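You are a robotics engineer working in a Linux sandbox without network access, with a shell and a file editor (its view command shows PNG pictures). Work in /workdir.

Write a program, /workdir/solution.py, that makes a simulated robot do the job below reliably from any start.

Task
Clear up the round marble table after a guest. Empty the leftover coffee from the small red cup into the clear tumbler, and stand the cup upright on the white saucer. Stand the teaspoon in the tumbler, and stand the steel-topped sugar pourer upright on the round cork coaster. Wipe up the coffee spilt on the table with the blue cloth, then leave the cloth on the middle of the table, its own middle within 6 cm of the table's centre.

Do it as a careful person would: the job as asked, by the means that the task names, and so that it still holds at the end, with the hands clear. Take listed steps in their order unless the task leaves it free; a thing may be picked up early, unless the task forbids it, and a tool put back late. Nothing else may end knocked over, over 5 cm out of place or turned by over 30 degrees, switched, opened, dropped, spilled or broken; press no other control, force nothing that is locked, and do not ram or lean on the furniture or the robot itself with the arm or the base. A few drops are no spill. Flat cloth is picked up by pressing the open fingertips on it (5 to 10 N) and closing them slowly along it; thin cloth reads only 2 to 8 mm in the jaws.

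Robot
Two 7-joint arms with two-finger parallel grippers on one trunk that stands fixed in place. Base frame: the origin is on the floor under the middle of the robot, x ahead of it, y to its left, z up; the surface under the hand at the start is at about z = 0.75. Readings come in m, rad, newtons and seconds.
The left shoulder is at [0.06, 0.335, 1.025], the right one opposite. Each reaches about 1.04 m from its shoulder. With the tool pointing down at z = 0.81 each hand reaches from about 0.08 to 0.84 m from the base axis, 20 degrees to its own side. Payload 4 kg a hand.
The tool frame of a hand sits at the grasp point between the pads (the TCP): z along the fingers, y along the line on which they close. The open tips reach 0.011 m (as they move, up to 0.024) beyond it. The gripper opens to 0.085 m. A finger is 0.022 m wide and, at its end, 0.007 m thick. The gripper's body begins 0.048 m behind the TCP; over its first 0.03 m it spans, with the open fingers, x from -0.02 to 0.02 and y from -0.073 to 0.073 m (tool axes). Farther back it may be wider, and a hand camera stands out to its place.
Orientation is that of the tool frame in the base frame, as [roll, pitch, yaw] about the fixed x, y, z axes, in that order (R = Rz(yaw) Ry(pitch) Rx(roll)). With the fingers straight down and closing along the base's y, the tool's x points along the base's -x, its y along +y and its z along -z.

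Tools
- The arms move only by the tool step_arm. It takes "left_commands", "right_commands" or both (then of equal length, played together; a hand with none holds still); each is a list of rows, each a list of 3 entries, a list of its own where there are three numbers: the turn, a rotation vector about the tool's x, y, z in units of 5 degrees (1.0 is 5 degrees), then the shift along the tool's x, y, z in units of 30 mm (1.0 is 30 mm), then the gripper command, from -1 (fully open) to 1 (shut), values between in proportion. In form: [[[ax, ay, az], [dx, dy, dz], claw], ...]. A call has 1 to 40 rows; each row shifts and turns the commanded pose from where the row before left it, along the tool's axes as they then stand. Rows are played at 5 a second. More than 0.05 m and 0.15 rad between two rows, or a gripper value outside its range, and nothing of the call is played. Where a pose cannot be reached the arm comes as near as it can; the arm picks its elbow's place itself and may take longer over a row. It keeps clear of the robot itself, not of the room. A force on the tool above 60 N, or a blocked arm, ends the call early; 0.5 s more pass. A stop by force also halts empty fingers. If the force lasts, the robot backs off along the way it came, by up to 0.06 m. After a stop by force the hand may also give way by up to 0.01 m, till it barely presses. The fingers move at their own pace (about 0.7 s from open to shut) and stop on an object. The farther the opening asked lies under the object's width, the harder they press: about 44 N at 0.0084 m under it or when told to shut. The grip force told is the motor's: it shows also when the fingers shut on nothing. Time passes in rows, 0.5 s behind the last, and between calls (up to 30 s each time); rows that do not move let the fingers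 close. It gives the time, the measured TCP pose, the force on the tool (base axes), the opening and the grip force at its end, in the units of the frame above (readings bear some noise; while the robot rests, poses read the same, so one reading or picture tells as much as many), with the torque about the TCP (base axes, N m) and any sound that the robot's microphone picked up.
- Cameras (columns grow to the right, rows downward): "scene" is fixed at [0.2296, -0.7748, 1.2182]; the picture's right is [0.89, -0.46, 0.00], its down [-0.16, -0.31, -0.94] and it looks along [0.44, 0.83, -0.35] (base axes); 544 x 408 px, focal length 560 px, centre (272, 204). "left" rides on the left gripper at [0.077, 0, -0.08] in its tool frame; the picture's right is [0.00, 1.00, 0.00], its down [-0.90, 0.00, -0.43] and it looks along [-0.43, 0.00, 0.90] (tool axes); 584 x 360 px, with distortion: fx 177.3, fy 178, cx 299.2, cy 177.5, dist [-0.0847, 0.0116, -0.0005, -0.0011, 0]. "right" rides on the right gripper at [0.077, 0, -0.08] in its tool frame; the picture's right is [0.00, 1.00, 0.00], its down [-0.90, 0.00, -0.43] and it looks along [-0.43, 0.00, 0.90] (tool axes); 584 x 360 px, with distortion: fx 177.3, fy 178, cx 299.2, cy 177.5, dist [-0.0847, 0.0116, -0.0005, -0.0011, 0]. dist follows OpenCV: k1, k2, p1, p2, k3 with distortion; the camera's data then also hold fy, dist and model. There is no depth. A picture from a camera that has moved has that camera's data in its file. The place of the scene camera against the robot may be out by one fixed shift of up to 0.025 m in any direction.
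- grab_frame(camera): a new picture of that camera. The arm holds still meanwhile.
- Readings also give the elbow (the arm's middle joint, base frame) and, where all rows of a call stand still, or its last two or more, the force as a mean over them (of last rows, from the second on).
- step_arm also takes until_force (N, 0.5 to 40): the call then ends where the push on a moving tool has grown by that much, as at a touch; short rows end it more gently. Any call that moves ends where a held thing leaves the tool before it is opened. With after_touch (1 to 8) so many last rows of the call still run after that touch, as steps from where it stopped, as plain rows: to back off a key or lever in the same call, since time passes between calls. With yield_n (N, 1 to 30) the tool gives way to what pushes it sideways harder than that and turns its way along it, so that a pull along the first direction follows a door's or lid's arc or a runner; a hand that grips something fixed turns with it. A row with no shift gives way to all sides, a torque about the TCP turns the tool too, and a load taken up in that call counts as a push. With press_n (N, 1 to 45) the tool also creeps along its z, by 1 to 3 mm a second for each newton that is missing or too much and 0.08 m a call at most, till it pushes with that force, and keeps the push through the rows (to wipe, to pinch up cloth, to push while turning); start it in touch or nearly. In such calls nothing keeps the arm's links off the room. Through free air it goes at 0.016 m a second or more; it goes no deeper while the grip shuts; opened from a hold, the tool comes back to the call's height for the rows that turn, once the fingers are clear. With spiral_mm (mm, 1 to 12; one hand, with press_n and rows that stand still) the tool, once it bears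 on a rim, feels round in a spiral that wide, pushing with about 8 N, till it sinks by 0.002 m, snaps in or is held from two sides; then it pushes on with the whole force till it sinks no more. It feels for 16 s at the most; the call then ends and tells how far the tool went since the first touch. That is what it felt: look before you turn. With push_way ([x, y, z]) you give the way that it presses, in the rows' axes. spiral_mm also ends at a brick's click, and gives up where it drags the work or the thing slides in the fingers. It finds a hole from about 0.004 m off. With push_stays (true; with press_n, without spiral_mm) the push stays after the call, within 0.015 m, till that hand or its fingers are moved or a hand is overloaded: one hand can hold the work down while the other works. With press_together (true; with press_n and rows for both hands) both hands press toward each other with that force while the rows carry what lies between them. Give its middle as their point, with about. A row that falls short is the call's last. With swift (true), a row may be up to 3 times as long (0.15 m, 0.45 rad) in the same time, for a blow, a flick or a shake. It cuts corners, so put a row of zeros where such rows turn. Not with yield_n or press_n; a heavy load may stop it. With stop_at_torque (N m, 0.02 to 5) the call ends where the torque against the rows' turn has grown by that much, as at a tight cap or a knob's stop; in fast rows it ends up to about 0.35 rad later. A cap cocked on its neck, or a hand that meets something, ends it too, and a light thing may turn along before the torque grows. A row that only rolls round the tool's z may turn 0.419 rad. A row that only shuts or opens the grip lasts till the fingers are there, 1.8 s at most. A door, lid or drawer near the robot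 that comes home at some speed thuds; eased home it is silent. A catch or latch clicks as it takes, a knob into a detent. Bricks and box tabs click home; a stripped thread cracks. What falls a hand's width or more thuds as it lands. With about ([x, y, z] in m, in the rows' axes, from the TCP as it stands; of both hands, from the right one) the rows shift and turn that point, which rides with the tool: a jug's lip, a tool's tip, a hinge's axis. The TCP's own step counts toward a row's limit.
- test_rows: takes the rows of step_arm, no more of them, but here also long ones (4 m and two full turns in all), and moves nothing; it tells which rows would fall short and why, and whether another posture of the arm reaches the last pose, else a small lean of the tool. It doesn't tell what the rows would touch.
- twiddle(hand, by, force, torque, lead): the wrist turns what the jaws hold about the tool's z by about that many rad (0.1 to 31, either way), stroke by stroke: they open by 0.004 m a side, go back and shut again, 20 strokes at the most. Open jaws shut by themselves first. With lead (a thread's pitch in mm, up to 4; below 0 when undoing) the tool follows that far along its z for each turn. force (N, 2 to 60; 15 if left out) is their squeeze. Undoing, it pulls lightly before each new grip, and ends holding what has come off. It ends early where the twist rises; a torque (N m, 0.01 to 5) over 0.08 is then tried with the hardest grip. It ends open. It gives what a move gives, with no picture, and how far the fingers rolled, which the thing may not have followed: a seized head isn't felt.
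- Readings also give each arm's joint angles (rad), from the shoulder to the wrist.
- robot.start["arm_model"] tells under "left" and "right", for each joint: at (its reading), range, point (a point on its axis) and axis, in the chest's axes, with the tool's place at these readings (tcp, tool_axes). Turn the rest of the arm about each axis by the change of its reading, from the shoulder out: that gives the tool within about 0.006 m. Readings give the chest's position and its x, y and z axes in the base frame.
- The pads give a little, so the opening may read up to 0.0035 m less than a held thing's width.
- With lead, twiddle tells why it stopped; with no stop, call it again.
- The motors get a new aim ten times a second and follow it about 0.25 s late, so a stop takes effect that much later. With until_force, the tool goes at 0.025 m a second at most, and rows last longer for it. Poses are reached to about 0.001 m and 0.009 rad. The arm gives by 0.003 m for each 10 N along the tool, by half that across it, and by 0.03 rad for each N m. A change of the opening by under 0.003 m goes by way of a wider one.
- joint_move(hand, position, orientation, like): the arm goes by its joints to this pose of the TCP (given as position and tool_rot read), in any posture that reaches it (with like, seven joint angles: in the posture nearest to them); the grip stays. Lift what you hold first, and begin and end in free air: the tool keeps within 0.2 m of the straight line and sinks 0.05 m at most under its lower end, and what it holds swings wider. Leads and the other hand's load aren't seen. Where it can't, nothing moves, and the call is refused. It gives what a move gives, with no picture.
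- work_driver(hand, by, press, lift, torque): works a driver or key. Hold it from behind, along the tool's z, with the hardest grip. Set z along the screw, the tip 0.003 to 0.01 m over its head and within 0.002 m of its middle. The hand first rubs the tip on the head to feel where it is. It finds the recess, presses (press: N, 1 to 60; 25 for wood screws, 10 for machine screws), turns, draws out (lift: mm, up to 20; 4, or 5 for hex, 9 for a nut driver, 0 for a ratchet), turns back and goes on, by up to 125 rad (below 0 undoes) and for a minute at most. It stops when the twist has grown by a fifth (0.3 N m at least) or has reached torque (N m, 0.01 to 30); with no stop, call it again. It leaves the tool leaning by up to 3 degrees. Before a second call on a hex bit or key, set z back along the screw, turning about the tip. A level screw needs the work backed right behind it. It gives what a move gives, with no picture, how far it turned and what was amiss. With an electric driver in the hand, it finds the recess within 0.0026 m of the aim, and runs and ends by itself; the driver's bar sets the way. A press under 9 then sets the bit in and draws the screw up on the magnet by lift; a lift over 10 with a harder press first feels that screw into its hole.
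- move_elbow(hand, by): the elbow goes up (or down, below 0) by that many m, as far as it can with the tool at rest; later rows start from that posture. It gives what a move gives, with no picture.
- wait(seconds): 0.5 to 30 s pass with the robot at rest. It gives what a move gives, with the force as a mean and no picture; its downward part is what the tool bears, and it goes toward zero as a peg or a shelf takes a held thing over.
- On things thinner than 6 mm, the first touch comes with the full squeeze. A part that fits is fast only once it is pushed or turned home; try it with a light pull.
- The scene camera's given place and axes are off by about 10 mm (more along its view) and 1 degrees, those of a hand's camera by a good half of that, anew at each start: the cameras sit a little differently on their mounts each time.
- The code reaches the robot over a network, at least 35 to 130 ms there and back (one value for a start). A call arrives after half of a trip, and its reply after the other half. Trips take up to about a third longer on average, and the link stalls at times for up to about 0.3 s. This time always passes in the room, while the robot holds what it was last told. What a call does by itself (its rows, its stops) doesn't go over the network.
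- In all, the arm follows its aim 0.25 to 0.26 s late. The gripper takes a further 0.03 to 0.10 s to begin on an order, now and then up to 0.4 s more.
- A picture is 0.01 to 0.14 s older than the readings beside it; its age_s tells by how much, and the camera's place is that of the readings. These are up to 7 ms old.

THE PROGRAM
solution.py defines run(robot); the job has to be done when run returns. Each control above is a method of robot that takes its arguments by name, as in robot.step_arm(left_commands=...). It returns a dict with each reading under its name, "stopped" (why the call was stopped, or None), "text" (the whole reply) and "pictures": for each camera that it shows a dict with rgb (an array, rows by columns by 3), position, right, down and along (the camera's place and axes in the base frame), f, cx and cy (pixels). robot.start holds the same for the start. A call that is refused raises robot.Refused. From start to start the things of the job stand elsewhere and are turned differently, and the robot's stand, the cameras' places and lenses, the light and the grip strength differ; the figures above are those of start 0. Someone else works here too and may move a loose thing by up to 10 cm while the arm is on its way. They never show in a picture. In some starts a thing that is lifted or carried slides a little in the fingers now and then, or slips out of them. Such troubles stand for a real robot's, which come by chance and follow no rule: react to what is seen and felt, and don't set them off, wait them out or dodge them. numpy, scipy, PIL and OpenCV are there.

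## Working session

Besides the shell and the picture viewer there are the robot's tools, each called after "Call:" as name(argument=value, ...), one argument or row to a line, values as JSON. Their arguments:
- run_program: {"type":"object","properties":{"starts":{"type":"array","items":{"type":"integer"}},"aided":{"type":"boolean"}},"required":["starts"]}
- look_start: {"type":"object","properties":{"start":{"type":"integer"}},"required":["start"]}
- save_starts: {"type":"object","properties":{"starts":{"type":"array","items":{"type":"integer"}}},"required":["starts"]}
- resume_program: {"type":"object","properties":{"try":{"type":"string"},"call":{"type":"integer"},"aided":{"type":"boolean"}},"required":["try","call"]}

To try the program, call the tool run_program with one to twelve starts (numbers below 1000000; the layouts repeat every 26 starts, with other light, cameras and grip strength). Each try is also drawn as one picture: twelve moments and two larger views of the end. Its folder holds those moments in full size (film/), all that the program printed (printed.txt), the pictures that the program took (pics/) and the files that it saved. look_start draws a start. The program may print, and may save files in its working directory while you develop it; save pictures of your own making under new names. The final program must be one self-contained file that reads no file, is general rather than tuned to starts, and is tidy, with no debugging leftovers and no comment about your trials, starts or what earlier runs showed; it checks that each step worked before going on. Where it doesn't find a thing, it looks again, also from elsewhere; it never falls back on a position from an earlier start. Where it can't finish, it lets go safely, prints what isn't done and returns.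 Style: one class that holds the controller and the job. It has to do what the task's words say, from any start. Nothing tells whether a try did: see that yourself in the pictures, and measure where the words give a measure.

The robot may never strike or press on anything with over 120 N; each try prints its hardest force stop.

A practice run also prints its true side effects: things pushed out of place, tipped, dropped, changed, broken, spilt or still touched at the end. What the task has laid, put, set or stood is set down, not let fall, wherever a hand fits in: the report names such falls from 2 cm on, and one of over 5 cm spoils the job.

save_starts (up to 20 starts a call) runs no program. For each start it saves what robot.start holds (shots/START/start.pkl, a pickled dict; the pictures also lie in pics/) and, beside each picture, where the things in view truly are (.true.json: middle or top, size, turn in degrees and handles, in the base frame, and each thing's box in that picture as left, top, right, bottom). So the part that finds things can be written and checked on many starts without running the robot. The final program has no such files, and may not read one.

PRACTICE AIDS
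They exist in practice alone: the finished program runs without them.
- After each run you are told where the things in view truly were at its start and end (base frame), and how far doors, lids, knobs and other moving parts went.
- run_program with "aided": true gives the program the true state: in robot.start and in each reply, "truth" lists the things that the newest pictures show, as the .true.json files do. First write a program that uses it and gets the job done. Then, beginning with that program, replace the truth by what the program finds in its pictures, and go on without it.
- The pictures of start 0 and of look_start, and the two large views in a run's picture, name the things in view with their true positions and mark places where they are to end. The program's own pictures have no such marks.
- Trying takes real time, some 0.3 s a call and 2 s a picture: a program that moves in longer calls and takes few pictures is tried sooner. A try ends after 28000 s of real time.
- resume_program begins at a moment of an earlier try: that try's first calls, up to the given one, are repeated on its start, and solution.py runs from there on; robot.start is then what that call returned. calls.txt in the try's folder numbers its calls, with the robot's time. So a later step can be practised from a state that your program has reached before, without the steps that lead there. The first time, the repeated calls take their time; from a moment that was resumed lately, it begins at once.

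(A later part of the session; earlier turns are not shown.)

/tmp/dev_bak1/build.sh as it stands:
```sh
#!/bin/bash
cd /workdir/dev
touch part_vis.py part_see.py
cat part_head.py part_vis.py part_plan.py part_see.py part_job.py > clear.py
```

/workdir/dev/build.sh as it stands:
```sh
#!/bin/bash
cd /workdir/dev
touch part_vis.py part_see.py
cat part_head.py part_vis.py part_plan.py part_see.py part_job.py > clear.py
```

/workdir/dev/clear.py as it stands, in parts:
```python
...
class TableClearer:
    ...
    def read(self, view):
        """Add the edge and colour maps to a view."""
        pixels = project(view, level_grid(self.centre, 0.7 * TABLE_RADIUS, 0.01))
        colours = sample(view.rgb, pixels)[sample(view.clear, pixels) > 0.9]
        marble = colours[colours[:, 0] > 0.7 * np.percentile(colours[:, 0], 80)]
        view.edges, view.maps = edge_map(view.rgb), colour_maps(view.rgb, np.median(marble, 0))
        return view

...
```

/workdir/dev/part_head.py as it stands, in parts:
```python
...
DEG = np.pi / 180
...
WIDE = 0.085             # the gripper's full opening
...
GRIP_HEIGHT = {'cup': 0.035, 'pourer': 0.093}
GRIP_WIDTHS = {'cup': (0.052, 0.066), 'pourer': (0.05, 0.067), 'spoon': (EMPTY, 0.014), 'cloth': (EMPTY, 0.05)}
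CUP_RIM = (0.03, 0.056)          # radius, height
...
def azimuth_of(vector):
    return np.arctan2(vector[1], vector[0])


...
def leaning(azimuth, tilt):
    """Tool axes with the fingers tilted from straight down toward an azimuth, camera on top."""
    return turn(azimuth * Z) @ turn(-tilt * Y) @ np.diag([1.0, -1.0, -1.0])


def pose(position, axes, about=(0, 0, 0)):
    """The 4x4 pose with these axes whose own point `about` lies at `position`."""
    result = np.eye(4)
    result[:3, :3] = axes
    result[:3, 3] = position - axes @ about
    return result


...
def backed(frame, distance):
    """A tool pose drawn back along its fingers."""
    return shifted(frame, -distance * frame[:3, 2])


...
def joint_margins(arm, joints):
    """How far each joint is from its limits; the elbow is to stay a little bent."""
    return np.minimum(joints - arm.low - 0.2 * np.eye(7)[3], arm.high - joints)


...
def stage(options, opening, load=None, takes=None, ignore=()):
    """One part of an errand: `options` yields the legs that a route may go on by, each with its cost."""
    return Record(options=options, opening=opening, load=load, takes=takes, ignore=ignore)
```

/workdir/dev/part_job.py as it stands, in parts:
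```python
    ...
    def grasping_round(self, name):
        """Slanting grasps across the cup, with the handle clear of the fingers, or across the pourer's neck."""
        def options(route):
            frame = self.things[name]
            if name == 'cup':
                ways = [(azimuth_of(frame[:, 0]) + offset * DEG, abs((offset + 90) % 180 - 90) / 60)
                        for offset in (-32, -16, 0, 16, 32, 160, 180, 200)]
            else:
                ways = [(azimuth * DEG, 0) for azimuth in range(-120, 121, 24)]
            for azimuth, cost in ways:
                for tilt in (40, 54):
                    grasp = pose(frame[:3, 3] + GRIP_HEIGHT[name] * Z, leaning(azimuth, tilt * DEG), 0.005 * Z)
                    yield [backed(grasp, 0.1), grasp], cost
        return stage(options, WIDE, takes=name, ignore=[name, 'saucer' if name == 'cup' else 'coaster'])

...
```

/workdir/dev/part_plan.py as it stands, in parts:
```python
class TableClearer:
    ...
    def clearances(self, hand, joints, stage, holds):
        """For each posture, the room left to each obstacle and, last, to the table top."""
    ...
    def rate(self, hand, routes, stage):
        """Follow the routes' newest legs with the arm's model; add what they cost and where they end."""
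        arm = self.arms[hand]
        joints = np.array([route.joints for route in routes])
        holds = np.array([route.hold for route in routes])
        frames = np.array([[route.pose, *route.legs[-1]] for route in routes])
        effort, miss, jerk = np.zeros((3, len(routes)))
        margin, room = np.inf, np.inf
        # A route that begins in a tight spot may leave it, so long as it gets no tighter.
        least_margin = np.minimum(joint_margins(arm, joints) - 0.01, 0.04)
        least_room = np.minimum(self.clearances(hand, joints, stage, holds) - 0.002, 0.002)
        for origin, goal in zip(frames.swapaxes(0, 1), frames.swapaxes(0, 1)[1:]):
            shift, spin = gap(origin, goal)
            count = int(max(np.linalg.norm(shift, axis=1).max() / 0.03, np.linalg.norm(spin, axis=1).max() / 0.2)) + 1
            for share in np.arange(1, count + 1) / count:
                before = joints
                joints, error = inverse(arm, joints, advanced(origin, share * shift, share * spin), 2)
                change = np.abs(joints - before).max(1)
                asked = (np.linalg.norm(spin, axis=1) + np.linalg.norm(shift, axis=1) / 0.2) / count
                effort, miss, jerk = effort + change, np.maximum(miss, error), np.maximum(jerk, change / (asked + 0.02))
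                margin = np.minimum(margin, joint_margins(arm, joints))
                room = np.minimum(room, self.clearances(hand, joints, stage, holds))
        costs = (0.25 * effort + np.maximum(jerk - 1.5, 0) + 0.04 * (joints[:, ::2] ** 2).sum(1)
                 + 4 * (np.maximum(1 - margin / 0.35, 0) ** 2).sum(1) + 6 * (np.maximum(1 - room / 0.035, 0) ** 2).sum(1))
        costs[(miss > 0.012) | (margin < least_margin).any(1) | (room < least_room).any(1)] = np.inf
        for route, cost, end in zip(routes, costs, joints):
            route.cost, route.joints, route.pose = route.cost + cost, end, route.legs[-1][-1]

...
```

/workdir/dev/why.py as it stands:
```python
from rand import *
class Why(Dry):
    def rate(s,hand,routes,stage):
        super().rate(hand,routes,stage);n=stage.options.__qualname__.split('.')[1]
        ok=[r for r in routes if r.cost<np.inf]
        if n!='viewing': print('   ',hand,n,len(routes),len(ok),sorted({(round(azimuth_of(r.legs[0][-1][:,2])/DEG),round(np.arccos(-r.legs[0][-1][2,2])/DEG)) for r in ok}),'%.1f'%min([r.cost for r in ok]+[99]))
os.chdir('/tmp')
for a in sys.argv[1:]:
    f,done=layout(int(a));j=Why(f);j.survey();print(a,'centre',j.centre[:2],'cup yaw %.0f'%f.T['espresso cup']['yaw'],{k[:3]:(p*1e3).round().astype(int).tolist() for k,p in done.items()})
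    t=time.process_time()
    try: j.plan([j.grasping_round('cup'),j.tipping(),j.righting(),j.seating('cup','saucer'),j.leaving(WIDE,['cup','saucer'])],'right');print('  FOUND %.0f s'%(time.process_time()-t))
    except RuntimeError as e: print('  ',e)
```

```bash
cd /workdir && python3 - <<'E'
p='dev/part_job.py';s=open(p).read()
old=s[s.index("            if name == 'cup':\n                ways"):s.index("        return stage(options, WIDE, takes=name")]
s=s.replace(old,"""            if name == 'cup':
                ways = [(azimuth_of(frame[:, 0]) + offset * DEG, ((offset + 90) % 180 - 90) ** 2 / 1500)
                        for offset in (-46, -32, -16, 0, 16, 32, 46, 146, 162, 180, 198, 214)]
            else:
                ways = [(azimuth * DEG, 0) for azimuth in range(-120, 121, 24)]
            for (azimuth, cost), tilt in product(ways, GRIP_TILTS[name]):
                grasp = pose(frame[:3, 3] + GRIP_HEIGHT[name] * Z, leaning(azimuth, tilt * DEG), 0.005 * Z)
                yield [backed(grasp, 0.1), grasp], cost + max(40 - tilt, 0) / 10
""")
open(p,'w').write(s)
p='dev/part_head.py';s=open(p).read()
s=s.replace("GRIP_WIDTHS =","GRIP_TILTS = {'cup': (18, 29, 40, 54), 'pourer': (29, 40, 54)}     # degrees from straight down\nGRIP_WIDTHS =")
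open(p,'w').write(s)
p='dev/part_plan.py';s=open(p).read()
s=s.replace("""        least_margin = np.minimum(joint_margins(arm, joints) - 0.01, 0.04)
        least_room = np.minimum(self.clearances(hand, joints, stage, holds) - 0.002, 0.002)
""","""        least_margin = np.minimum(joint_margins(arm, joints) - 0.01, 0.0 if self.load else 0.05)
        least_room = np.minimum(self.clearances(hand, joints, stage, holds) - 0.002, 0.0 if self.load else 0.003)
""")
s=s.replace("""        # A route that begins in a tight spot may leave it, so long as it gets no tighter.
""","""        # An errand is begun only with some reserve; a route may leave a tight spot if it gets no tighter.
""")
open(p,'w').write(s)
E
bash dev/build.sh; export OMP_NUM_THREADS=1; cd dev; python3 why.py 119 138 148 158 | cut -c1-150 & python3 rand.py 106 153 > /tmp/r0.txt; wait; cat /tmp/r0.txt
```

```text
119 centre [0.653 0.1  ] cup yaw 40 {'esp': [23, -162], 'tum': [-41, -264], 'sau': [144, -277], 'tea': [-132, -55], 'sug': [-2, 343], 'coa': [47, 208]
    right grasping_round 320 10 [(24, 18)] 6.3
    right tipping 390 37 [(24, 18)] 10.7
    right righting 37 34 [(24, 18)] 13.5
    right seating 1734 495 [(24, 18)] 14.7
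    right leaving 40 40 [(24, 18)] 14.9
  FOUND 3 s
138 centre [0.653 0.05 ] cup yaw -36 {'esp': [-34, -148], 'tum': [-97, -35], 'sau': [163, -250], 'tea': [-192, -212], 'sug': [12, 218], 'coa': [209, 2
    right grasping_round 346 102 [(-82, 18), (-36, 18), (-20, 18), (-4, 18), (110, 18), (110, 29), (110, 40), (110, 54), (126, 18), (126, 29), (144, 1
    right tipping 2600 110 [(110, 18), (110, 29), (110, 40), (110, 54), (126, 18), (126, 29), (144, 18)] 5.0
    right righting 40 40 [(110, 29), (110, 40), (110, 54), (126, 29)] 7.6
    right seating 2040 722 [(110, 29), (110, 40), (110, 54), (126, 29)] 8.7
    right leaving 40 40 [(110, 40), (110, 54), (126, 29)] 8.9
  FOUND 7 s
148 centre [0.653 0.05 ] cup yaw -17 {'esp': [-24, -212], 'tum': [-82, -109], 'sau': [139, -266], 'tea': [-295, -164], 'sug': [149, 190], 'coa': [68, 
    right grasping_round 335 45 [(-33, 18), (29, 40), (29, 54), (129, 18), (129, 29), (145, 18), (163, 18)] 3.5
    right tipping 1872 127 [(-33, 18), (29, 40), (29, 54), (129, 18), (129, 29), (145, 18), (163, 18)] 6.6
    right righting 40 40 [(29, 40), (129, 18), (129, 29), (145, 18), (163, 18)] 9.4
    right seating 2040 722 [(29, 40), (129, 18), (129, 29), (145, 18), (163, 18)] 10.6
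    right leaving 40 36 [(129, 29)] 10.8
  FOUND 6 s
158 centre [0.653 0.1  ] cup yaw -147 {'esp': [25, -150], 'tum': [-87, -121], 'sau': [135, -260], 'tea': [-147, -257], 'sug': [129, 157], 'coa': [220,
    right grasping_round 240 91 [(-1, 18), (15, 18), (33, 18), (33, 29), (51, 18), (67, 18), (67, 29), (67, 40), (67, 54)] 3.8
    right tipping 2600 205 [(15, 18), (33, 18), (33, 29), (51, 18), (67, 40), (67, 54)] 8.1
    right righting 40 39 [(33, 18), (33, 29), (67, 40), (67, 54)] 10.8
    right seating 1989 732 [(33, 18), (33, 29), (67, 40), (67, 54)] 12.0
    right leaving 40 40 [(33, 18), (33, 29), (67, 40)] 12.1
  FOUND 7 s
106 OK [9.14, 3.74, 1.96, 13.72] ['0.019']  
153 OK [11.59, 8.91, 2.39, 2.23, 3.48] ['0.0'] ["['tipping', 'righting', 'seating', 'leaving']"] {'esp': [20, -213], 'tum': [-148, -125], 'sau': [217, -237], 'tea': [-208, -259], 'sug': [149, 195], 'coa': [12, 126]}
```

```bash
cd /workdir && bash dev/build.sh && wc -l dev/clear.py && ls runs | tail -20 && cat dev/aided.py
```

```text
1345 dev/clear.py
015_start32
015_start34
015_start36
016_start32
016_start34
016_start36
017_start37
017_start38
017_start62
018_start27
018_start28
018_start31
018_start33
019_start28
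020_start28
021_start28
022_start28
023_start28
024_start26
025_start34
"""Dev only: perception replaced by the truth."""
import sys,time,pickle
sys.path.insert(0,'/workdir/dev')
import numpy as np
from clear import *
np.set_printoptions(precision=3,suppress=True,linewidth=200)
NAMES={'espresso cup':'cup','tumbler':'tumbler','saucer':'saucer','teaspoon':'spoon','sugar pourer':'pourer','coaster':'coaster','microfibre cloth':'cloth'}
def frame_of(t):
    n=NAMES[t['name']]
    if n=='cloth':
        c=np.array(t['corners']);e=[c[1]-c[0]+c[2]-c[3],c[2]-c[1]+c[3]-c[0]];e=max(e,key=np.linalg.norm)
        return pose([*t['centre'][:2],TABLE_Z],turn(azimuth_of(e)*Z))
    c=np.array(t['centre'])-(n=='cup')*.012*heading(t['yaw']*DEG)
    return pose([*c[:2],t['foot_top_z'][0] if n in('cup','pourer') else TABLE_Z],turn((t['yaw']*DEG if n in('cup','spoon') else 0)*Z))
class Logged:
    """Robot wrapper that logs calls and keeps the pictures with the truth."""
    def __init__(s,robot,owner=None):
        s.robot=robot;s.start=robot.start;s.Refused=robot.Refused;s.f=open('log.txt','w');s.shots=[];s.state=robot.start;s.n=0;s.owner=owner
    def log(s,*a): print(*a,file=s.f,flush=True)
    def __getattr__(s,name):
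        def call(**kw):
            s.n+=1
            try: r=getattr(s.robot,name)(**kw)
            except s.Refused as e:
                s.log(s.n,name,'REFUSED',e);raise
            who='<'.join(sys._getframe(i).f_code.co_name for i in range(2,6) if sys._getframe(i).f_code.co_name not in('travel','<lambda>','attempt','run','<listcomp>'))
            if name=='grab_frame':
                o=s.owner
                s.shots.append(dict(n=s.n,who=who,camera=kw['camera'],pic=r['pictures'][kw['camera']],truth=r.get('truth'),state={k:v for k,v in s.state.items() if k not in('pictures','truth','arm_model')},load=o.load,hold=o.hold,things=dict(o.things),hand=o.hand,centre=o.centre,mounts=dict(o.mounts),spill=o.spill))
                o.note(r)
                s.log(s.n,'picture',kw['camera'],who,[(t['name'].split()[-1],t.get('centre'),t.get('yaw'),t.get('tilt')) for t in r.get('truth') or [] if t['name'] in NAMES and s.changed(t)])
                return r
            s.state=r;h=kw.get('hand') or ('left' if 'left_commands' in kw else 'right' if 'right_commands' in kw else s.owner.hand)
            s.log(s.n,name,h,len(kw.get(h+'_commands',[])),who,{k:v for k,v in kw.items() if k in('until_force','press_n')},'t',r['time_s'],'p',r[h+'_position'],'F',r[h+'_wrist_force'],'w',r[h+'_gripper_width'],r[h+'_gripper_force'],'q',np.round(r[h+'_joint angles'],2),(r['stopped'] or '')[:70],[l for l in r['text'].split('\n') if not l.startswith(('left','right','chest','time','stopped'))] or '')
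            return r
        return call
    seen=None
    def changed(s,t):
        if s.seen is None: s.seen={}
        k=(t.get('centre'),t.get('yaw'),t.get('tilt'));c=s.seen.get(t['name'])!=k;s.seen[t['name']]=k;return c
    def save(s):
        pickle.dump(dict(start=s.start,shots=s.shots),open('shots.pkl','wb'))
class Verbose:
    def say(s,*a): s.robot.log('   ',*a)
    def plan(s,stages,near=None):
        t=time.process_time()
        try: r=super().plan(stages,near)
        except RuntimeError:
            s.say('PLAN FAILED',[x.options.__qualname__.split('.')[1] for x in stages]);raise
        s.say('plan',[x.options.__qualname__.split('.')[1] for x in stages],r.hand,'cost %.2f'%r.cost,'entry' if r.entry else 'direct','cpu %.1f'%(time.process_time()-t),[(round(azimuth_of(l[-1][:,2] if abs(l[-1][2,2])<.999 else l[-1][:,0])/DEG),round(np.arccos(np.clip(-l[-1][2,2],-1,1))/DEG)) for l in r.legs])
        # clearance and joint margin of the first leg
        arm=s.arms[r.hand];q=np.array([r.entry[1] if r.entry else s.joints(r.hand)]);P=r.entry[0] if r.entry else s.tool(r.hand)
        hold=s.hold if s.load else np.eye(4);room=np.inf;Q=[]
        for g in r.legs[0]:
            sh,sp=gap(P,g)
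            for k in range(1,9):
                q,_=inverse(arm,q,advanced(P,sh*k/8,sp*k/8)[None],3);Q.append(q[0]);room=np.minimum(room,s.clearances(r.hand,q,stages[0],hold[None])[0])
            P=g
        names=['wall','other','own','post']+[n for n in s.things if n not in (stages[0].load,*stages[0].ignore)]+['table']
        Q=np.array(Q);m=np.minimum(Q-arm.low,arm.high-Q).min(0)
        s.say('      room',{n:int(v*1000) for n,v in zip(names,room) if v<.03},'margin',{j+1:round(float(v),2) for j,v in enumerate(m) if v<.3})
        return r
import clear
MERITS=[]
_bf=clear.best_fit
def _logged_fit(views,look,spots):
    f,m=_bf(views,look,spots);MERITS.append(round(float(m),2));return f,m
clear.best_fit=_logged_fit
class Watched(Verbose,TableClearer):
    """The real perception; the truth is only written to the log."""
    def __init__(s,robot):
        s.T={};super().__init__(Logged(robot,s));s.note(robot.start)
    def note(s,r):
        for t in r.get('truth') or []: s.T[NAMES.get(t['name'],t['name'])]=t
    def err(s,n,f):
        if f is None: return 'NONE'
        if n not in s.T or n not in NAMES.values(): return str(f[:2,3].round(3))
        g=frame_of(s.T[n]);e='%.0f,%.0f'%tuple((f-g)[:2,3]*1e3)
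        return e+(' y%.0f'%(wrapped(azimuth_of(f[:,0])-azimuth_of(g[:,0]))/DEG) if n in('cup','spoon') else '')
    def fit(s,name,views,reach):
        MERITS.clear();f=super().fit(name,views,reach);s.fits.append('%s %s %s'%(name[:3],s.err(name,f),'/'.join(map(str,MERITS))));return f
    fits=[]
    def told(s,what,r): s.say(what,r,'|',' | '.join(s.fits));s.fits=[];return r
    def locate(s,views,wanted): return s.told('LOCATE %d'%len(views),super().locate(views,wanted))
    def sighting(s,name,view): r=super().sighting(name,view);s.told('SEEN',r is not None);return r
    def cloth_is_below(s): return s.told('BELOW',super().cloth_is_below())
    def lower(s,above,down): r=super().lower(above,down);s.say('CONTACT',s.load,r,round((s.tool()[2,3]-down[2,3])*1e3,1));return r
    def cup_is_empty(s): return s.told('EMPTY',super().cup_is_empty())
    def spoon_stands(s,v): MERITS.clear();r=super().spoon_stands(v);return s.told('STANDS %s'%MERITS,r)
    def find_spill(s,*a): super().find_spill(*a);s.say('SPILL',len(s.spill),(s.spill.mean(0)-s.centre).round(3) if len(s.spill) else '')
    def calibrate(s,v): super().calibrate(v);s.say('CALIBRATED',(s.centre-s.T['round marble table']['top']).round(4) if s.T else s.centre,{k:(m*1e3).round() for k,m in s.mounts.items()})
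    def look(s):
        v=super().look()
        if s.load in('cup','pourer','spoon') and s.load in s.T:
            t=s.T[s.load];f=s.tool()@s.hold;c=placed(f,np.array({'cup':(.012,0,.028),'pourer':(0,0,.0675),'spoon':(0,0,.007)}[s.load]))
            s.say('INHAND',s.load,((np.array(t['centre'])-c)*1e3).round(),'tilt',t.get('tilt'),'yaw %.0f'%(wrapped(t['yaw']*DEG-azimuth_of(f[:,0]))/DEG) if s.load!='pourer' else '')
        return v
    def safely(s,step,*a):
        def wrap(*a):
            try: step(*a)
            except Exception as e: s.say('TROUBLE',repr(e));raise
        return super().safely(wrap,*a)
def run(robot):
    j=Watched(robot)
    try: j.run()
    finally: j.robot.save();print('cpu %.0f s'%time.process_time())
class Alarmed(Watched):
    """Dev only: each of my own checks is made to fail once, to exercise the recovery code."""
    WHICH=[('cup','is not between the fingers'),('tumbler','is not under the lip'),('saucer','meets the cup at the wrong height'),
           ('tumbler','meets the spoon at the wrong height'),('coaster','is not where it was')]
    def insist(s,name,holds,words):
        if not hasattr(s,'used'): s.used=set()
        if (name,words) in s.WHICH and (name,words) not in s.used:
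            s.used.add((name,words));holds=False
        return super().insist(name,holds,words)
    WHICH=[('tumbler','meets the spoon at the wrong height'),('coaster','meets the pourer at the wrong height'),('saucer','is not where it was')]
    def find_spill(s,views,material,*a):
        old=s.spill;super().find_spill(views,material,*a)
        if material=='stain' and 'wet' not in s.used: s.used.add('wet');s.spill=old[:150]
def run_alarmed(robot):
    j=Alarmed(robot)
    try: j.run()
    finally: j.robot.save();print('cpu %.0f s'%time.process_time())
```

```bash
cd /workdir && sed -n 1,420p dev/clear.py
```

```text
"""Clear up a round cafe table with two arms and their hand cameras."""
from itertools import islice, product
from types import SimpleNamespace as Record

import cv2
import numpy as np
from scipy.optimize import least_squares
from scipy.spatial.transform import Rotation

SIDE = {'left': 1, 'right': -1}
OTHER = {'left': 'right', 'right': 'left'}
X, Y, Z = np.eye(3)
DEG = np.pi / 180
TABLE_Z = 0.75
TABLE_RADIUS = 0.4
FREE_Z = 1.0             # above this height a hand may swing by its joints
WIDE = 0.085             # the gripper's full opening
EMPTY = 0.0015           # fingers nearer than this hold nothing
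CAMERA_AT = np.array([0.077, 0.0, -0.08])
REST_JOINTS = [0.77, -0.89, 0.79, 2.26, 0.42, 1.0, 0.3]
MOUNT_DOUBT = [0.004, 0.004, 0.008] + [0.007] * 3   # likely error of a hand camera's place and axes
EDGE_FLOOR = 0.008       # relative change per pixel below which an edge counts for little
ATTEMPTS = 7
SAME_PLACE = 0.013       # sightings nearer than this agree
SHOVE = 0.125            # how far from its last place a thing is looked for first
CELL = 0.003             # grid step for patches of cloth and coffee

# Outlines as rounded boxes: half length, half width, corner radius, height.
OUTLINES = {
    'tissue box': (0.055, 0.108, 0.012, 0.092),
    'tumbler': (0, 0, 0.04, 0.092),
    'cup': (0, 0, 0.05, 0.056),
    'pourer': (0, 0, 0.034, 0.135),
    'cloth': (0.085, 0.07, 0.01, 0.02),
    'coaster': (0, 0, 0.05, 0.006),
    'saucer': (0, 0, 0.075, 0.02),
    'spoon': (0.056, 0, 0.014, 0.014),
    'standing spoon': (0.03, 0, 0.012, 0.128),
}
TALL = ['tissue box', 'tumbler', 'cup', 'pourer']
FLAT = ['cloth', 'coaster', 'saucer', 'spoon']
# Carried things as spheres in their own frames: x, y, z, radius.
LOADS = {
    'cup': [(0, 0, 0.03, 0.034), (0.04, 0, 0.034, 0.016)],
    'pourer': [(0, 0, 0.028, 0.036), (0, 0, 0.07, 0.033), (0, 0, 0.11, 0.028)],
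    'spoon': [(0.054, 0, 0.006, 0.015), (0.015, 0, 0.01, 0.008), (-0.062, 0, 0.003, 0.008)],
    'cloth': [(x, y, 0.0, 0.02) for x in (-0.06, -0.02, 0.02, 0.06) for y in (-0.02, 0.02)],
}
SEAT_HEIGHT = 0.006
# How far from the planned height a load may touch down before its base is doubted; loads may sag in the fingers.
CONTACT_SLACK = {'saucer': 0.011, 'tumbler': 0.008, 'coaster': 0.04}
GRIP_HEIGHT = {'cup': 0.035, 'pourer': 0.093}
GRIP_TILTS = {'cup': (18, 29, 40, 54), 'pourer': (29, 40, 54)}     # degrees from straight down
GRIP_WIDTHS = {'cup': (0.052, 0.066), 'pourer': (0.05, 0.067), 'spoon': (EMPTY, 0.014), 'cloth': (EMPTY, 0.05)}
CUP_RIM = (0.03, 0.056)          # radius, height
TUMBLER_RIM = (0.04, 0.092)
TUMBLER_FLOOR = 0.009
SPOON_GRIP = -0.024              # along the spoon from its middle toward the bowl
SPOON_TIP = np.array([0.07, 0.0, 0.008])
SPOON_OPENING = 0.028
CLOTH_HANG = 0.06
CLOTH_RELEASE = 0.06
WIPE_HEIGHT = 0.04
CLOTH_LEANS = np.array([(0, 0, 0), (0, -18, 0), (0, 18, 0), (-14, 0, 0), (14, 0, 0)]) * DEG
# The cup's tilt in degrees, and its lip's height over the tumbler's rim.
POUR_ARC = [(0, 0.085), (18, 0.066), (36, 0.05), (60, 0.039), (84, 0.032), (108, 0.03)]


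def turn(vector):
    """Rotation matrices for rotation vectors."""
    return Rotation.from_rotvec(vector).as_matrix()


def heading(azimuth):
    """Level unit vectors for azimuths."""
    return np.stack([np.cos(azimuth), np.sin(azimuth), np.zeros_like(azimuth)], -1)


def azimuth_of(vector):
    return np.arctan2(vector[1], vector[0])


def wrapped(angle):
    return (angle + np.pi) % (2 * np.pi) - np.pi


def leaning(azimuth, tilt):
    """Tool axes with the fingers tilted from straight down toward an azimuth, camera on top."""
    return turn(azimuth * Z) @ turn(-tilt * Y) @ np.diag([1.0, -1.0, -1.0])


def pose(position, axes, about=(0, 0, 0)):
    """The 4x4 pose with these axes whose own point `about` lies at `position`."""
    result = np.eye(4)
    result[:3, :3] = axes
    result[:3, 3] = position - axes @ about
    return result


def placed(frame, points):
    """Points given in a frame, in the axes that the frame stands in."""
    return points @ frame[:3, :3].T + frame[:3, 3]


def shifted(frame, by):
    return pose(frame[:3, 3] + by, frame[:3, :3])


def backed(frame, distance):
    """A tool pose drawn back along its fingers."""
    return shifted(frame, -distance * frame[:3, 2])


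def raised(frame, height):
    """A pose lifted straight up to at least this height."""
    return shifted(frame, max(height - frame[2, 3], 0) * Z)


def vantage(frame, point):
    """A tool pose moved level until its camera sees a point just ahead of the fingers."""
    camera = placed(frame, CAMERA_AT)
    sight = frame[:3, :3] @ turn(-8 * DEG * Y) @ Z
    return shifted(frame, point - camera - sight * (point[2] - camera[2]) / sight[2])


def gap(first, second):
    """Shift and rotation vector from one pose, or stack of poses, to another."""
    rotation = second[..., :3, :3] @ np.swapaxes(first[..., :3, :3], -1, -2)
    return second[..., :3, 3] - first[..., :3, 3], Rotation.from_matrix(rotation).as_rotvec()


def apart(first, second):
    """The level distance between two poses."""
    return np.linalg.norm(first[:2, 3] - second[:2, 3])


def advanced(frame, shift, spin):
    """A pose, or stack of poses, shifted and turned in base axes."""
    result = frame.copy()
    result[..., :3, 3] += shift
    result[..., :3, :3] = turn(spin) @ frame[..., :3, :3]
    return result


def fingertip_reach(opening):
    return 0.024 - 0.013 * ((opening - 0.012) / 0.073) ** 2


def hand_spheres(opening):
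    """The gripper and its camera as spheres in tool axes; the four finger ends come first."""
    half, tip = opening / 2, fingertip_reach(opening)
    joint, knuckle = np.array([half + 0.019, tip - 0.051]), np.array([0.049, -0.064]) + opening * np.array([0.08, -0.27])
    finger = [(half + 0.002, tip - 0.009, 0.012), (half + 0.005, tip - 0.03, 0.014), (*joint, 0.015),
              (*(joint + knuckle) / 2, 0.015), (*knuckle, 0.015)]
    spheres = [(0, side * y, z, radius) for y, z, radius in finger for side in (1, -1)]
    spheres += [(0, 0, -0.095, 0.04), (0, 0, -0.135, 0.045), (0, 0, -0.18, 0.047),
                (0.082, 0, -0.092, 0.03), (-0.033, 0, -0.092, 0.03),
                (0.05, 0.022, -0.15, 0.034), (0.05, -0.022, -0.15, 0.034)]
    return np.array(spheres)


def camera_shade(opening):
    """Spheres in tool axes that cover what the hand camera sees of its own gripper."""
    half, tip = opening / 2, fingertip_reach(opening)
    finger = [(0.004, half + 0.003, tip - 0.006, 0.011), (0.004, half + 0.004, tip - 0.017, 0.011),
              (0.004, half + 0.006, tip - 0.03, 0.012), (0.005, half + 0.017, tip - 0.044, 0.017),
              (0.008, 0.6 * half + 0.012, tip - 0.06, 0.014), (0.005, 0.6 * half + 0.032, tip - 0.066, 0.021),
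              (0.005, 0.052, -0.075, 0.025), (0.008, 0.014, -0.073, 0.028)]
    return np.array([(x, side * y, z, radius) for x, y, z, radius in finger for side in (1, -1)])


def box_distances(points, boxes):
    """Distances from points to upright rounded boxes (x, y, yaw, half length, half width, radius, top)."""
    x, y, yaw, length, width, radius, top = boxes.astype(np.float32).T
    points = points.astype(np.float32)[..., None]
    dx, dy = points[..., 0, :] - x, points[..., 1, :] - y
    along = np.maximum(np.abs(dx * np.cos(yaw) + dy * np.sin(yaw)) - length, 0)
    across = np.maximum(np.abs(dy * np.cos(yaw) - dx * np.sin(yaw)) - width, 0)
    beside = np.maximum(np.sqrt(along ** 2 + across ** 2) - radius, 0)
    return np.sqrt(beside ** 2 + np.maximum(points[..., 2, :] - top, 0) ** 2)


def arm_chain(model, chest):
    """An arm's joint axes and limits in the base frame."""
    axes = np.array(model['axis'])
    axes /= np.linalg.norm(axes, axis=1, keepdims=True)
    skew = np.array([np.cross(np.eye(3), axis) for axis in axes])
    tool_axes = Rotation.from_matrix(np.array(model['tool_axes']).T).as_matrix()
    low, high = np.array(model['range']).T
    return Record(at=np.array(model['at']), low=low, high=high, points=np.array(model['point']) + chest,
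                  axes=axes, skew=skew, skew2=skew @ skew, tool=pose(np.array(model['tcp']) + chest, tool_axes))


def joint_margins(arm, joints):
    """How far each joint is from its limits; the elbow is to stay a little bent."""
    return np.minimum(joints - arm.low - 0.2 * np.eye(7)[3], arm.high - joints)


def forward(arm, joints):
    """Tool poses, joint places and joint axes for a stack of postures."""
    count = len(joints)
    rotation, offset = np.tile(np.eye(3), (count, 1, 1)), np.zeros((count, 3))
    points, axes = np.empty((2, count, 7, 3))
    for j, angle in enumerate((joints - arm.at).T[..., None, None]):
        points[:, j], axes[:, j] = rotation @ arm.points[j] + offset, rotation @ arm.axes[j]
        rotation = rotation @ (np.eye(3) + np.sin(angle) * arm.skew[j] + (1 - np.cos(angle)) * arm.skew2[j])
        offset = points[:, j] - rotation @ arm.points[j]
    tools = np.tile(np.eye(4), (count, 1, 1))
    tools[:, :3] = rotation @ arm.tool[:3]
    tools[:, :3, 3] += offset
    return tools, points, axes


def inverse(arm, joints, goals, rounds):
    """Postures drawn toward goal poses by least joint motion, and how far they still were from them."""
    for _ in range(rounds):
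        tools, points, axes = forward(arm, joints)
        shift, spin = gap(tools, goals)
        error = np.concatenate([shift, 0.3 * spin], 1)
        columns = np.concatenate([np.cross(axes, tools[:, None, :3, 3] - points), 0.3 * axes], 2)
        normal = columns.transpose(0, 2, 1) @ columns + 1e-4 * np.eye(6)
        step = (columns @ np.linalg.solve(normal, error[..., None]))[..., 0]
        joints = joints + step / np.maximum(np.abs(step).max(1, keepdims=True) / 0.5, 1)
    return joints, np.linalg.norm(error, axis=1)


def stage(options, opening, load=None, takes=None, ignore=()):
    """One part of an errand: `options` yields the legs that a route may go on by, each with its cost."""
    return Record(options=options, opening=opening, load=load, takes=takes, ignore=ignore)


def mounted(picture, mount):
    """A camera's place and axes (as rows) after a correction of its mount: shift and turn in its own axes."""
    axes = np.array([picture['right'], picture['down'], picture['along']])
    return picture['position'] + mount[:3] @ axes, turn(mount[3:]) @ axes


def project(view, points):
    """Pixel places of points in the base frame."""
    local = (points - view.position).astype(np.float32) @ view.axes.T.astype(np.float32)
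    depth = np.maximum(local[..., 2], 0.01)
    x, y = local[..., 0] / depth, local[..., 1] / depth
    lens = view.picture
    k1, k2, p1, p2, k3 = map(float, lens['dist'])
    r2 = x * x + y * y
    stretch = 1 + r2 * (k1 + r2 * (k2 + r2 * k3))
    return np.stack([(x * stretch + 2 * p1 * x * y + p2 * (r2 + 2 * x * x)) * lens['f'] + lens['cx'],
                     (y * stretch + p1 * (r2 + 2 * y * y) + 2 * p2 * x * y) * lens['fy'] + lens['cy']], -1).clip(-9e3, 9e3)


def pixel_rays(picture, pixels):
    """Unit rays in the camera's axes through pixel places."""
    matrix = np.array([[picture['f'], 0, picture['cx']], [0, picture['fy'], picture['cy']], [0, 0, 1]])
    flat = cv2.undistortPointsIter(pixels.reshape(-1, 1, 2).astype(float), matrix, np.asarray(picture['dist'], float),
                                   None, None, (cv2.TERM_CRITERIA_COUNT, 20, 0)).reshape(pixels.shape)
    rays = np.concatenate([flat, np.ones_like(flat[..., :1])], -1)
    return rays / np.linalg.norm(rays, axis=-1, keepdims=True)


def nearness(view, points):
    """The weight that a view deserves at these points: one close by, less far off."""
    return np.minimum(0.36 / np.linalg.norm(points - view.position, axis=-1), 1) ** 2


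def sample(image, pixels):
    """An image's values at a two-dimensional array of pixel places, and zero outside it."""
    return cv2.remap(image, pixels.astype(np.float32), None, cv2.INTER_LINEAR)


def blurred(image, sigma):
    return cv2.GaussianBlur(image, (0, 0), sigma)


def level_grid(middle, reach, step):
    """A square array of points on a level plane."""
    offsets = np.arange(-round(reach / step), round(reach / step) + 1) * step
    return middle + offsets[:, None, None] * X + offsets[None, :, None] * Y


def outline(name, frame):
    """Points round the foot and the top of the box that bounds a thing."""
    length, width, radius, height = OUTLINES[name]
    ring = arc(radius + 0.005, 0, 22)
    ring += np.sign(ring) * [length, width, 0]
    return placed(frame, np.vstack([ring, ring + height * Z]))


def silhouette(view, points):
    """A map of the pixels that a convex body with these corners covers."""
    corners = cv2.convexHull(project(view, points).round().astype(np.int32))
    return cv2.fillConvexPoly(np.zeros_like(view.clear), corners, 1)


def coverage(views, points):
    """How well the views together show a row of points, from zero to one."""
    weights = sum(sample(view.clear, project(view, points[None])) * nearness(view, points) for view in views)
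    return np.minimum(weights / 0.7, 1).mean()


def largest_patch(views, material, grid):
    """The points of a level grid that make up the largest patch of a material."""
    total, count = 0, 0
    for view in views:
        pixels = project(view, grid)
        weights = sample(view.clear, pixels) * nearness(view, grid)
        total, count = total + weights * sample(view.maps[material], pixels), count + weights
    found = blurred(total / np.maximum(count, 0.3), 0.8) > 0.45
    _, labels = cv2.connectedComponents(cv2.dilate(np.uint8(found), np.ones((7, 7))))
    return grid[found & (labels == np.bincount(labels[found], minlength=1).argmax())]


def rim_pixels(view, centre, reach):
    """Where the bright table top ends along spokes from its centre: rays, and metres per pixel there."""
    radii = TABLE_RADIUS + np.arange(-reach - 0.012, reach + 0.012, 0.001)
    pixels = project(view, centre + arc(1, 0, 240)[1:, None] * radii[:, None])
    pale = sample(view.rgb.min(2), pixels)
    fall = -np.gradient(cv2.GaussianBlur(pale, (0, 0), 2.0, sigmaY=0.01), axis=1)
    peaks = fall[:, 12:-12].argmax(1) + 12
    spokes, window = np.arange(len(peaks))[:, None], peaks[:, None] + np.arange(-12, 13)
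    weights = np.maximum(fall[spokes, window] - 0.4 * fall[spokes, peaks[:, None]], 0) + 1e-9
    found = (pixels[spokes, window] * weights[..., None]).sum(1) / weights.sum(1, keepdims=True)
    inner, outer = pale[spokes, window][:, :5].mean(1), pale[spokes, window][:, -5:].mean(1)
    good = (inner > 1.6 * outer) & (inner > 0.5 * np.median(pale[:, 0][pale[:, 0] > 0])) & (sample(view.clear, pixels)[spokes, window].min(1) > 0.9)
    scale = 0.024 / np.linalg.norm(pixels[spokes, window][:, 0] - pixels[spokes, window][:, -1], axis=1).clip(1)
    return pixel_rays(view.picture, found)[good], scale[good]


def edge_map(rgb):
    """For each pixel the doubled direction across the edge through it, as a vector no longer than one."""
    tone = blurred(np.log(rgb + 20), 0.7)
    gx, gy = (cv2.Sobel(tone, cv2.CV_32F, dx, 1 - dx, scale=1 / 8) for dx in (1, 0))
    xx, yy, xy = (blurred(term.mean(2), 0.8) for term in (gx * gx, gy * gy, gx * gy))
    return np.dstack([xx - yy, 2 * xy]) / (xx + yy + EDGE_FLOOR ** 2)[..., None]


def ramp(values, low, high):
    return np.clip((values - low) / (high - low), 0, 1)


def colour_maps(rgb, white):
    """How far each pixel looks like each material, with the marble taken as white."""
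    red, green, blue = np.log((blurred(rgb, 0.7) + 4) / (white + 4)).transpose(2, 0, 1)
    warm, yellow = red - green, green - blue
    grey = rgb[..., 1].astype(np.uint8)
    lit = ramp(green, -2.2, -1.7)
    return {
        'red': ramp(warm - 0.6 * yellow, 0.1, 0.3) * lit,
        'cork': ramp(warm, 0.1, 0.18) * ramp(warm, 0.5, 0.4) * ramp(yellow, 0.18, 0.3) * ramp(yellow, 0.9, 0.7),
        'amber': ramp(yellow, 0.6, 0.9) * ramp(warm, 0.15, 0.25),
        'blue': ramp(yellow, -0.1, -0.2) * ramp(warm, 0, -0.05) * lit,
        'stain': ramp(yellow, 0.05, 0.25) * ramp(warm, 0, 0.03),
        'plain': ramp(np.hypot(warm, 0.6 * yellow), 0.16, 0.08) * ramp(green, -0.9, -0.5),
        'dark': ramp(np.log((cv2.medianBlur(grey, 61) + 4.0) / (blurred(rgb[..., 1], 0.7) + 4)), 0.12, 0.4).astype(np.float32),
        'black': ramp(rgb[..., 1] / white[1], 0.045, 0.025),
    }


def arc(radius, height, count, span=360):
    """Points on a level circle, or on the part of it about the x axis."""
    return radius * heading(np.linspace(-span / 2, span / 2, count + 1) * DEG) + height * Z


def line(first, last, count):
    return np.linspace(first, last, count + 1)


def both_sides(points):
    return [points, points * [1, -1, 1]]


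def pattern(lines, patches, least, facing=False, turning=False, origin=(0, 0, 0)):
    """What a thing looks like: lines that show as edges, and patches of (material, weight, points).

    The x axis of a `facing` pattern points at the camera; a `turning` one is tried at all azimuths.
    A score under `least` is too little for a find in a new place.
    """
    pieces = np.concatenate([np.stack([points[:-1], points[1:]], 1) for points in lines])
    return Record(pieces=pieces - origin, patches=[(name, weight, points - origin) for name, weight, points in patches],
                  least=least, facing=facing, turning=turning, origin=np.array(origin))


PATTERNS = {
    'cup': pattern(
        [arc(0.0285, 0.056, 24)],
        [('red', 0.4, arc(0.0295, 0.054, 16)), ('red', 0.2, arc(0.029, 0.042, 6, 120)), ('red', -0.4, arc(0.021, 0.056, 12))],
        0.8, facing=True),
    'cup handle': pattern(
        both_sides(line((0.034, 0.005, 0.044), (0.05, 0.005, 0.042), 3)),
        [('red', 2, line((0.036, 0, 0.044), (0.051, 0, 0.041), 5)),
         ('red', -1, np.concatenate(both_sides(line((0.04, 0.012, 0.044), (0.052, 0.012, 0.042), 2))))],
        1.25, turning=True),
    'tumbler': pattern(
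        [arc(0.0395, 0.092, 32), arc(0.034, 0.004, 6, 150), *both_sides(line((0.003, 0.035, 0.015), (0.003, 0.039, 0.075), 3))],
        [('dark', 0.4, arc(0.0395, 0.092, 24)), ('dark', -0.3, arc(0.047, 0.092, 16))],
        0.83, facing=True),
    'saucer': pattern(
        [arc(0.0735, 0.021, 40), arc(0.032, 0.008, 14)],
        [('plain', 0.2, arc(0.055, 0.014, 16)), ('dark', -0.5, arc(0.045, 0.011, 16))],
        0.7),
    'coaster': pattern(
        [arc(0.051, 0.005, 32)],
        [('cork', 0.8, arc(0.044, 0.006, 20)), ('cork', -0.5, arc(0.058, 0.004, 20)), ('amber', -0.6, arc(0.03, 0.006, 8))],
        0.95),
    'pourer': pattern(
        [arc(0.028, 0.125, 14, 220) * [-1, 1, 1], arc(0.028, 0.116, 10, 160), arc(0.028, 0.086, 6, 130), arc(0.035, 0.002, 8, 150),
         *both_sides(line((0.005, 0.034, 0.015), (0.005, 0.032, 0.075), 3))],
        [('plain', -0.4, arc(0.017, 0.131, 10)), ('plain', 0.4, np.vstack([arc(0.033, z, 3, 90) for z in (0.02, 0.05)])),
         ('cork', -0.3, arc(0.017, 0.131, 10)), ('blue', -0.2, arc(0.017, 0.131, 10))],
        0.78, facing=True),
    'pourer cap': pattern(
        [arc(0.029, 0.119, 32)],
        [('plain', -0.4, arc(0.017, 0.131, 10))],
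        0.6),
    'spoon': pattern(
        [*both_sides(line((-0.068, 0.004, 0.003), (0.014, 0.002, 0.011), 8)),
         arc(1, 0, 9, 300) * [0.023, 0.014, 1] + [0.047, 0, 0.009]],
        [('dark', 0.5, arc(0.007, 0.006, 5, 300) + 0.047 * X), ('dark', 0.5, line((-0.066, 0, 0.003), (0.014, 0, 0.011), 9)),
         ('plain', 0.3, np.concatenate(both_sides(line((-0.065, 0.014, 0), (0.01, 0.014, 0), 4)))),
         ('dark', -0.5, np.concatenate(both_sides(line((-0.065, 0.012, 0), (0.01, 0.012, 0), 4))))],
        1.47, turning=True, origin=(0.047, 0, 0)),
```

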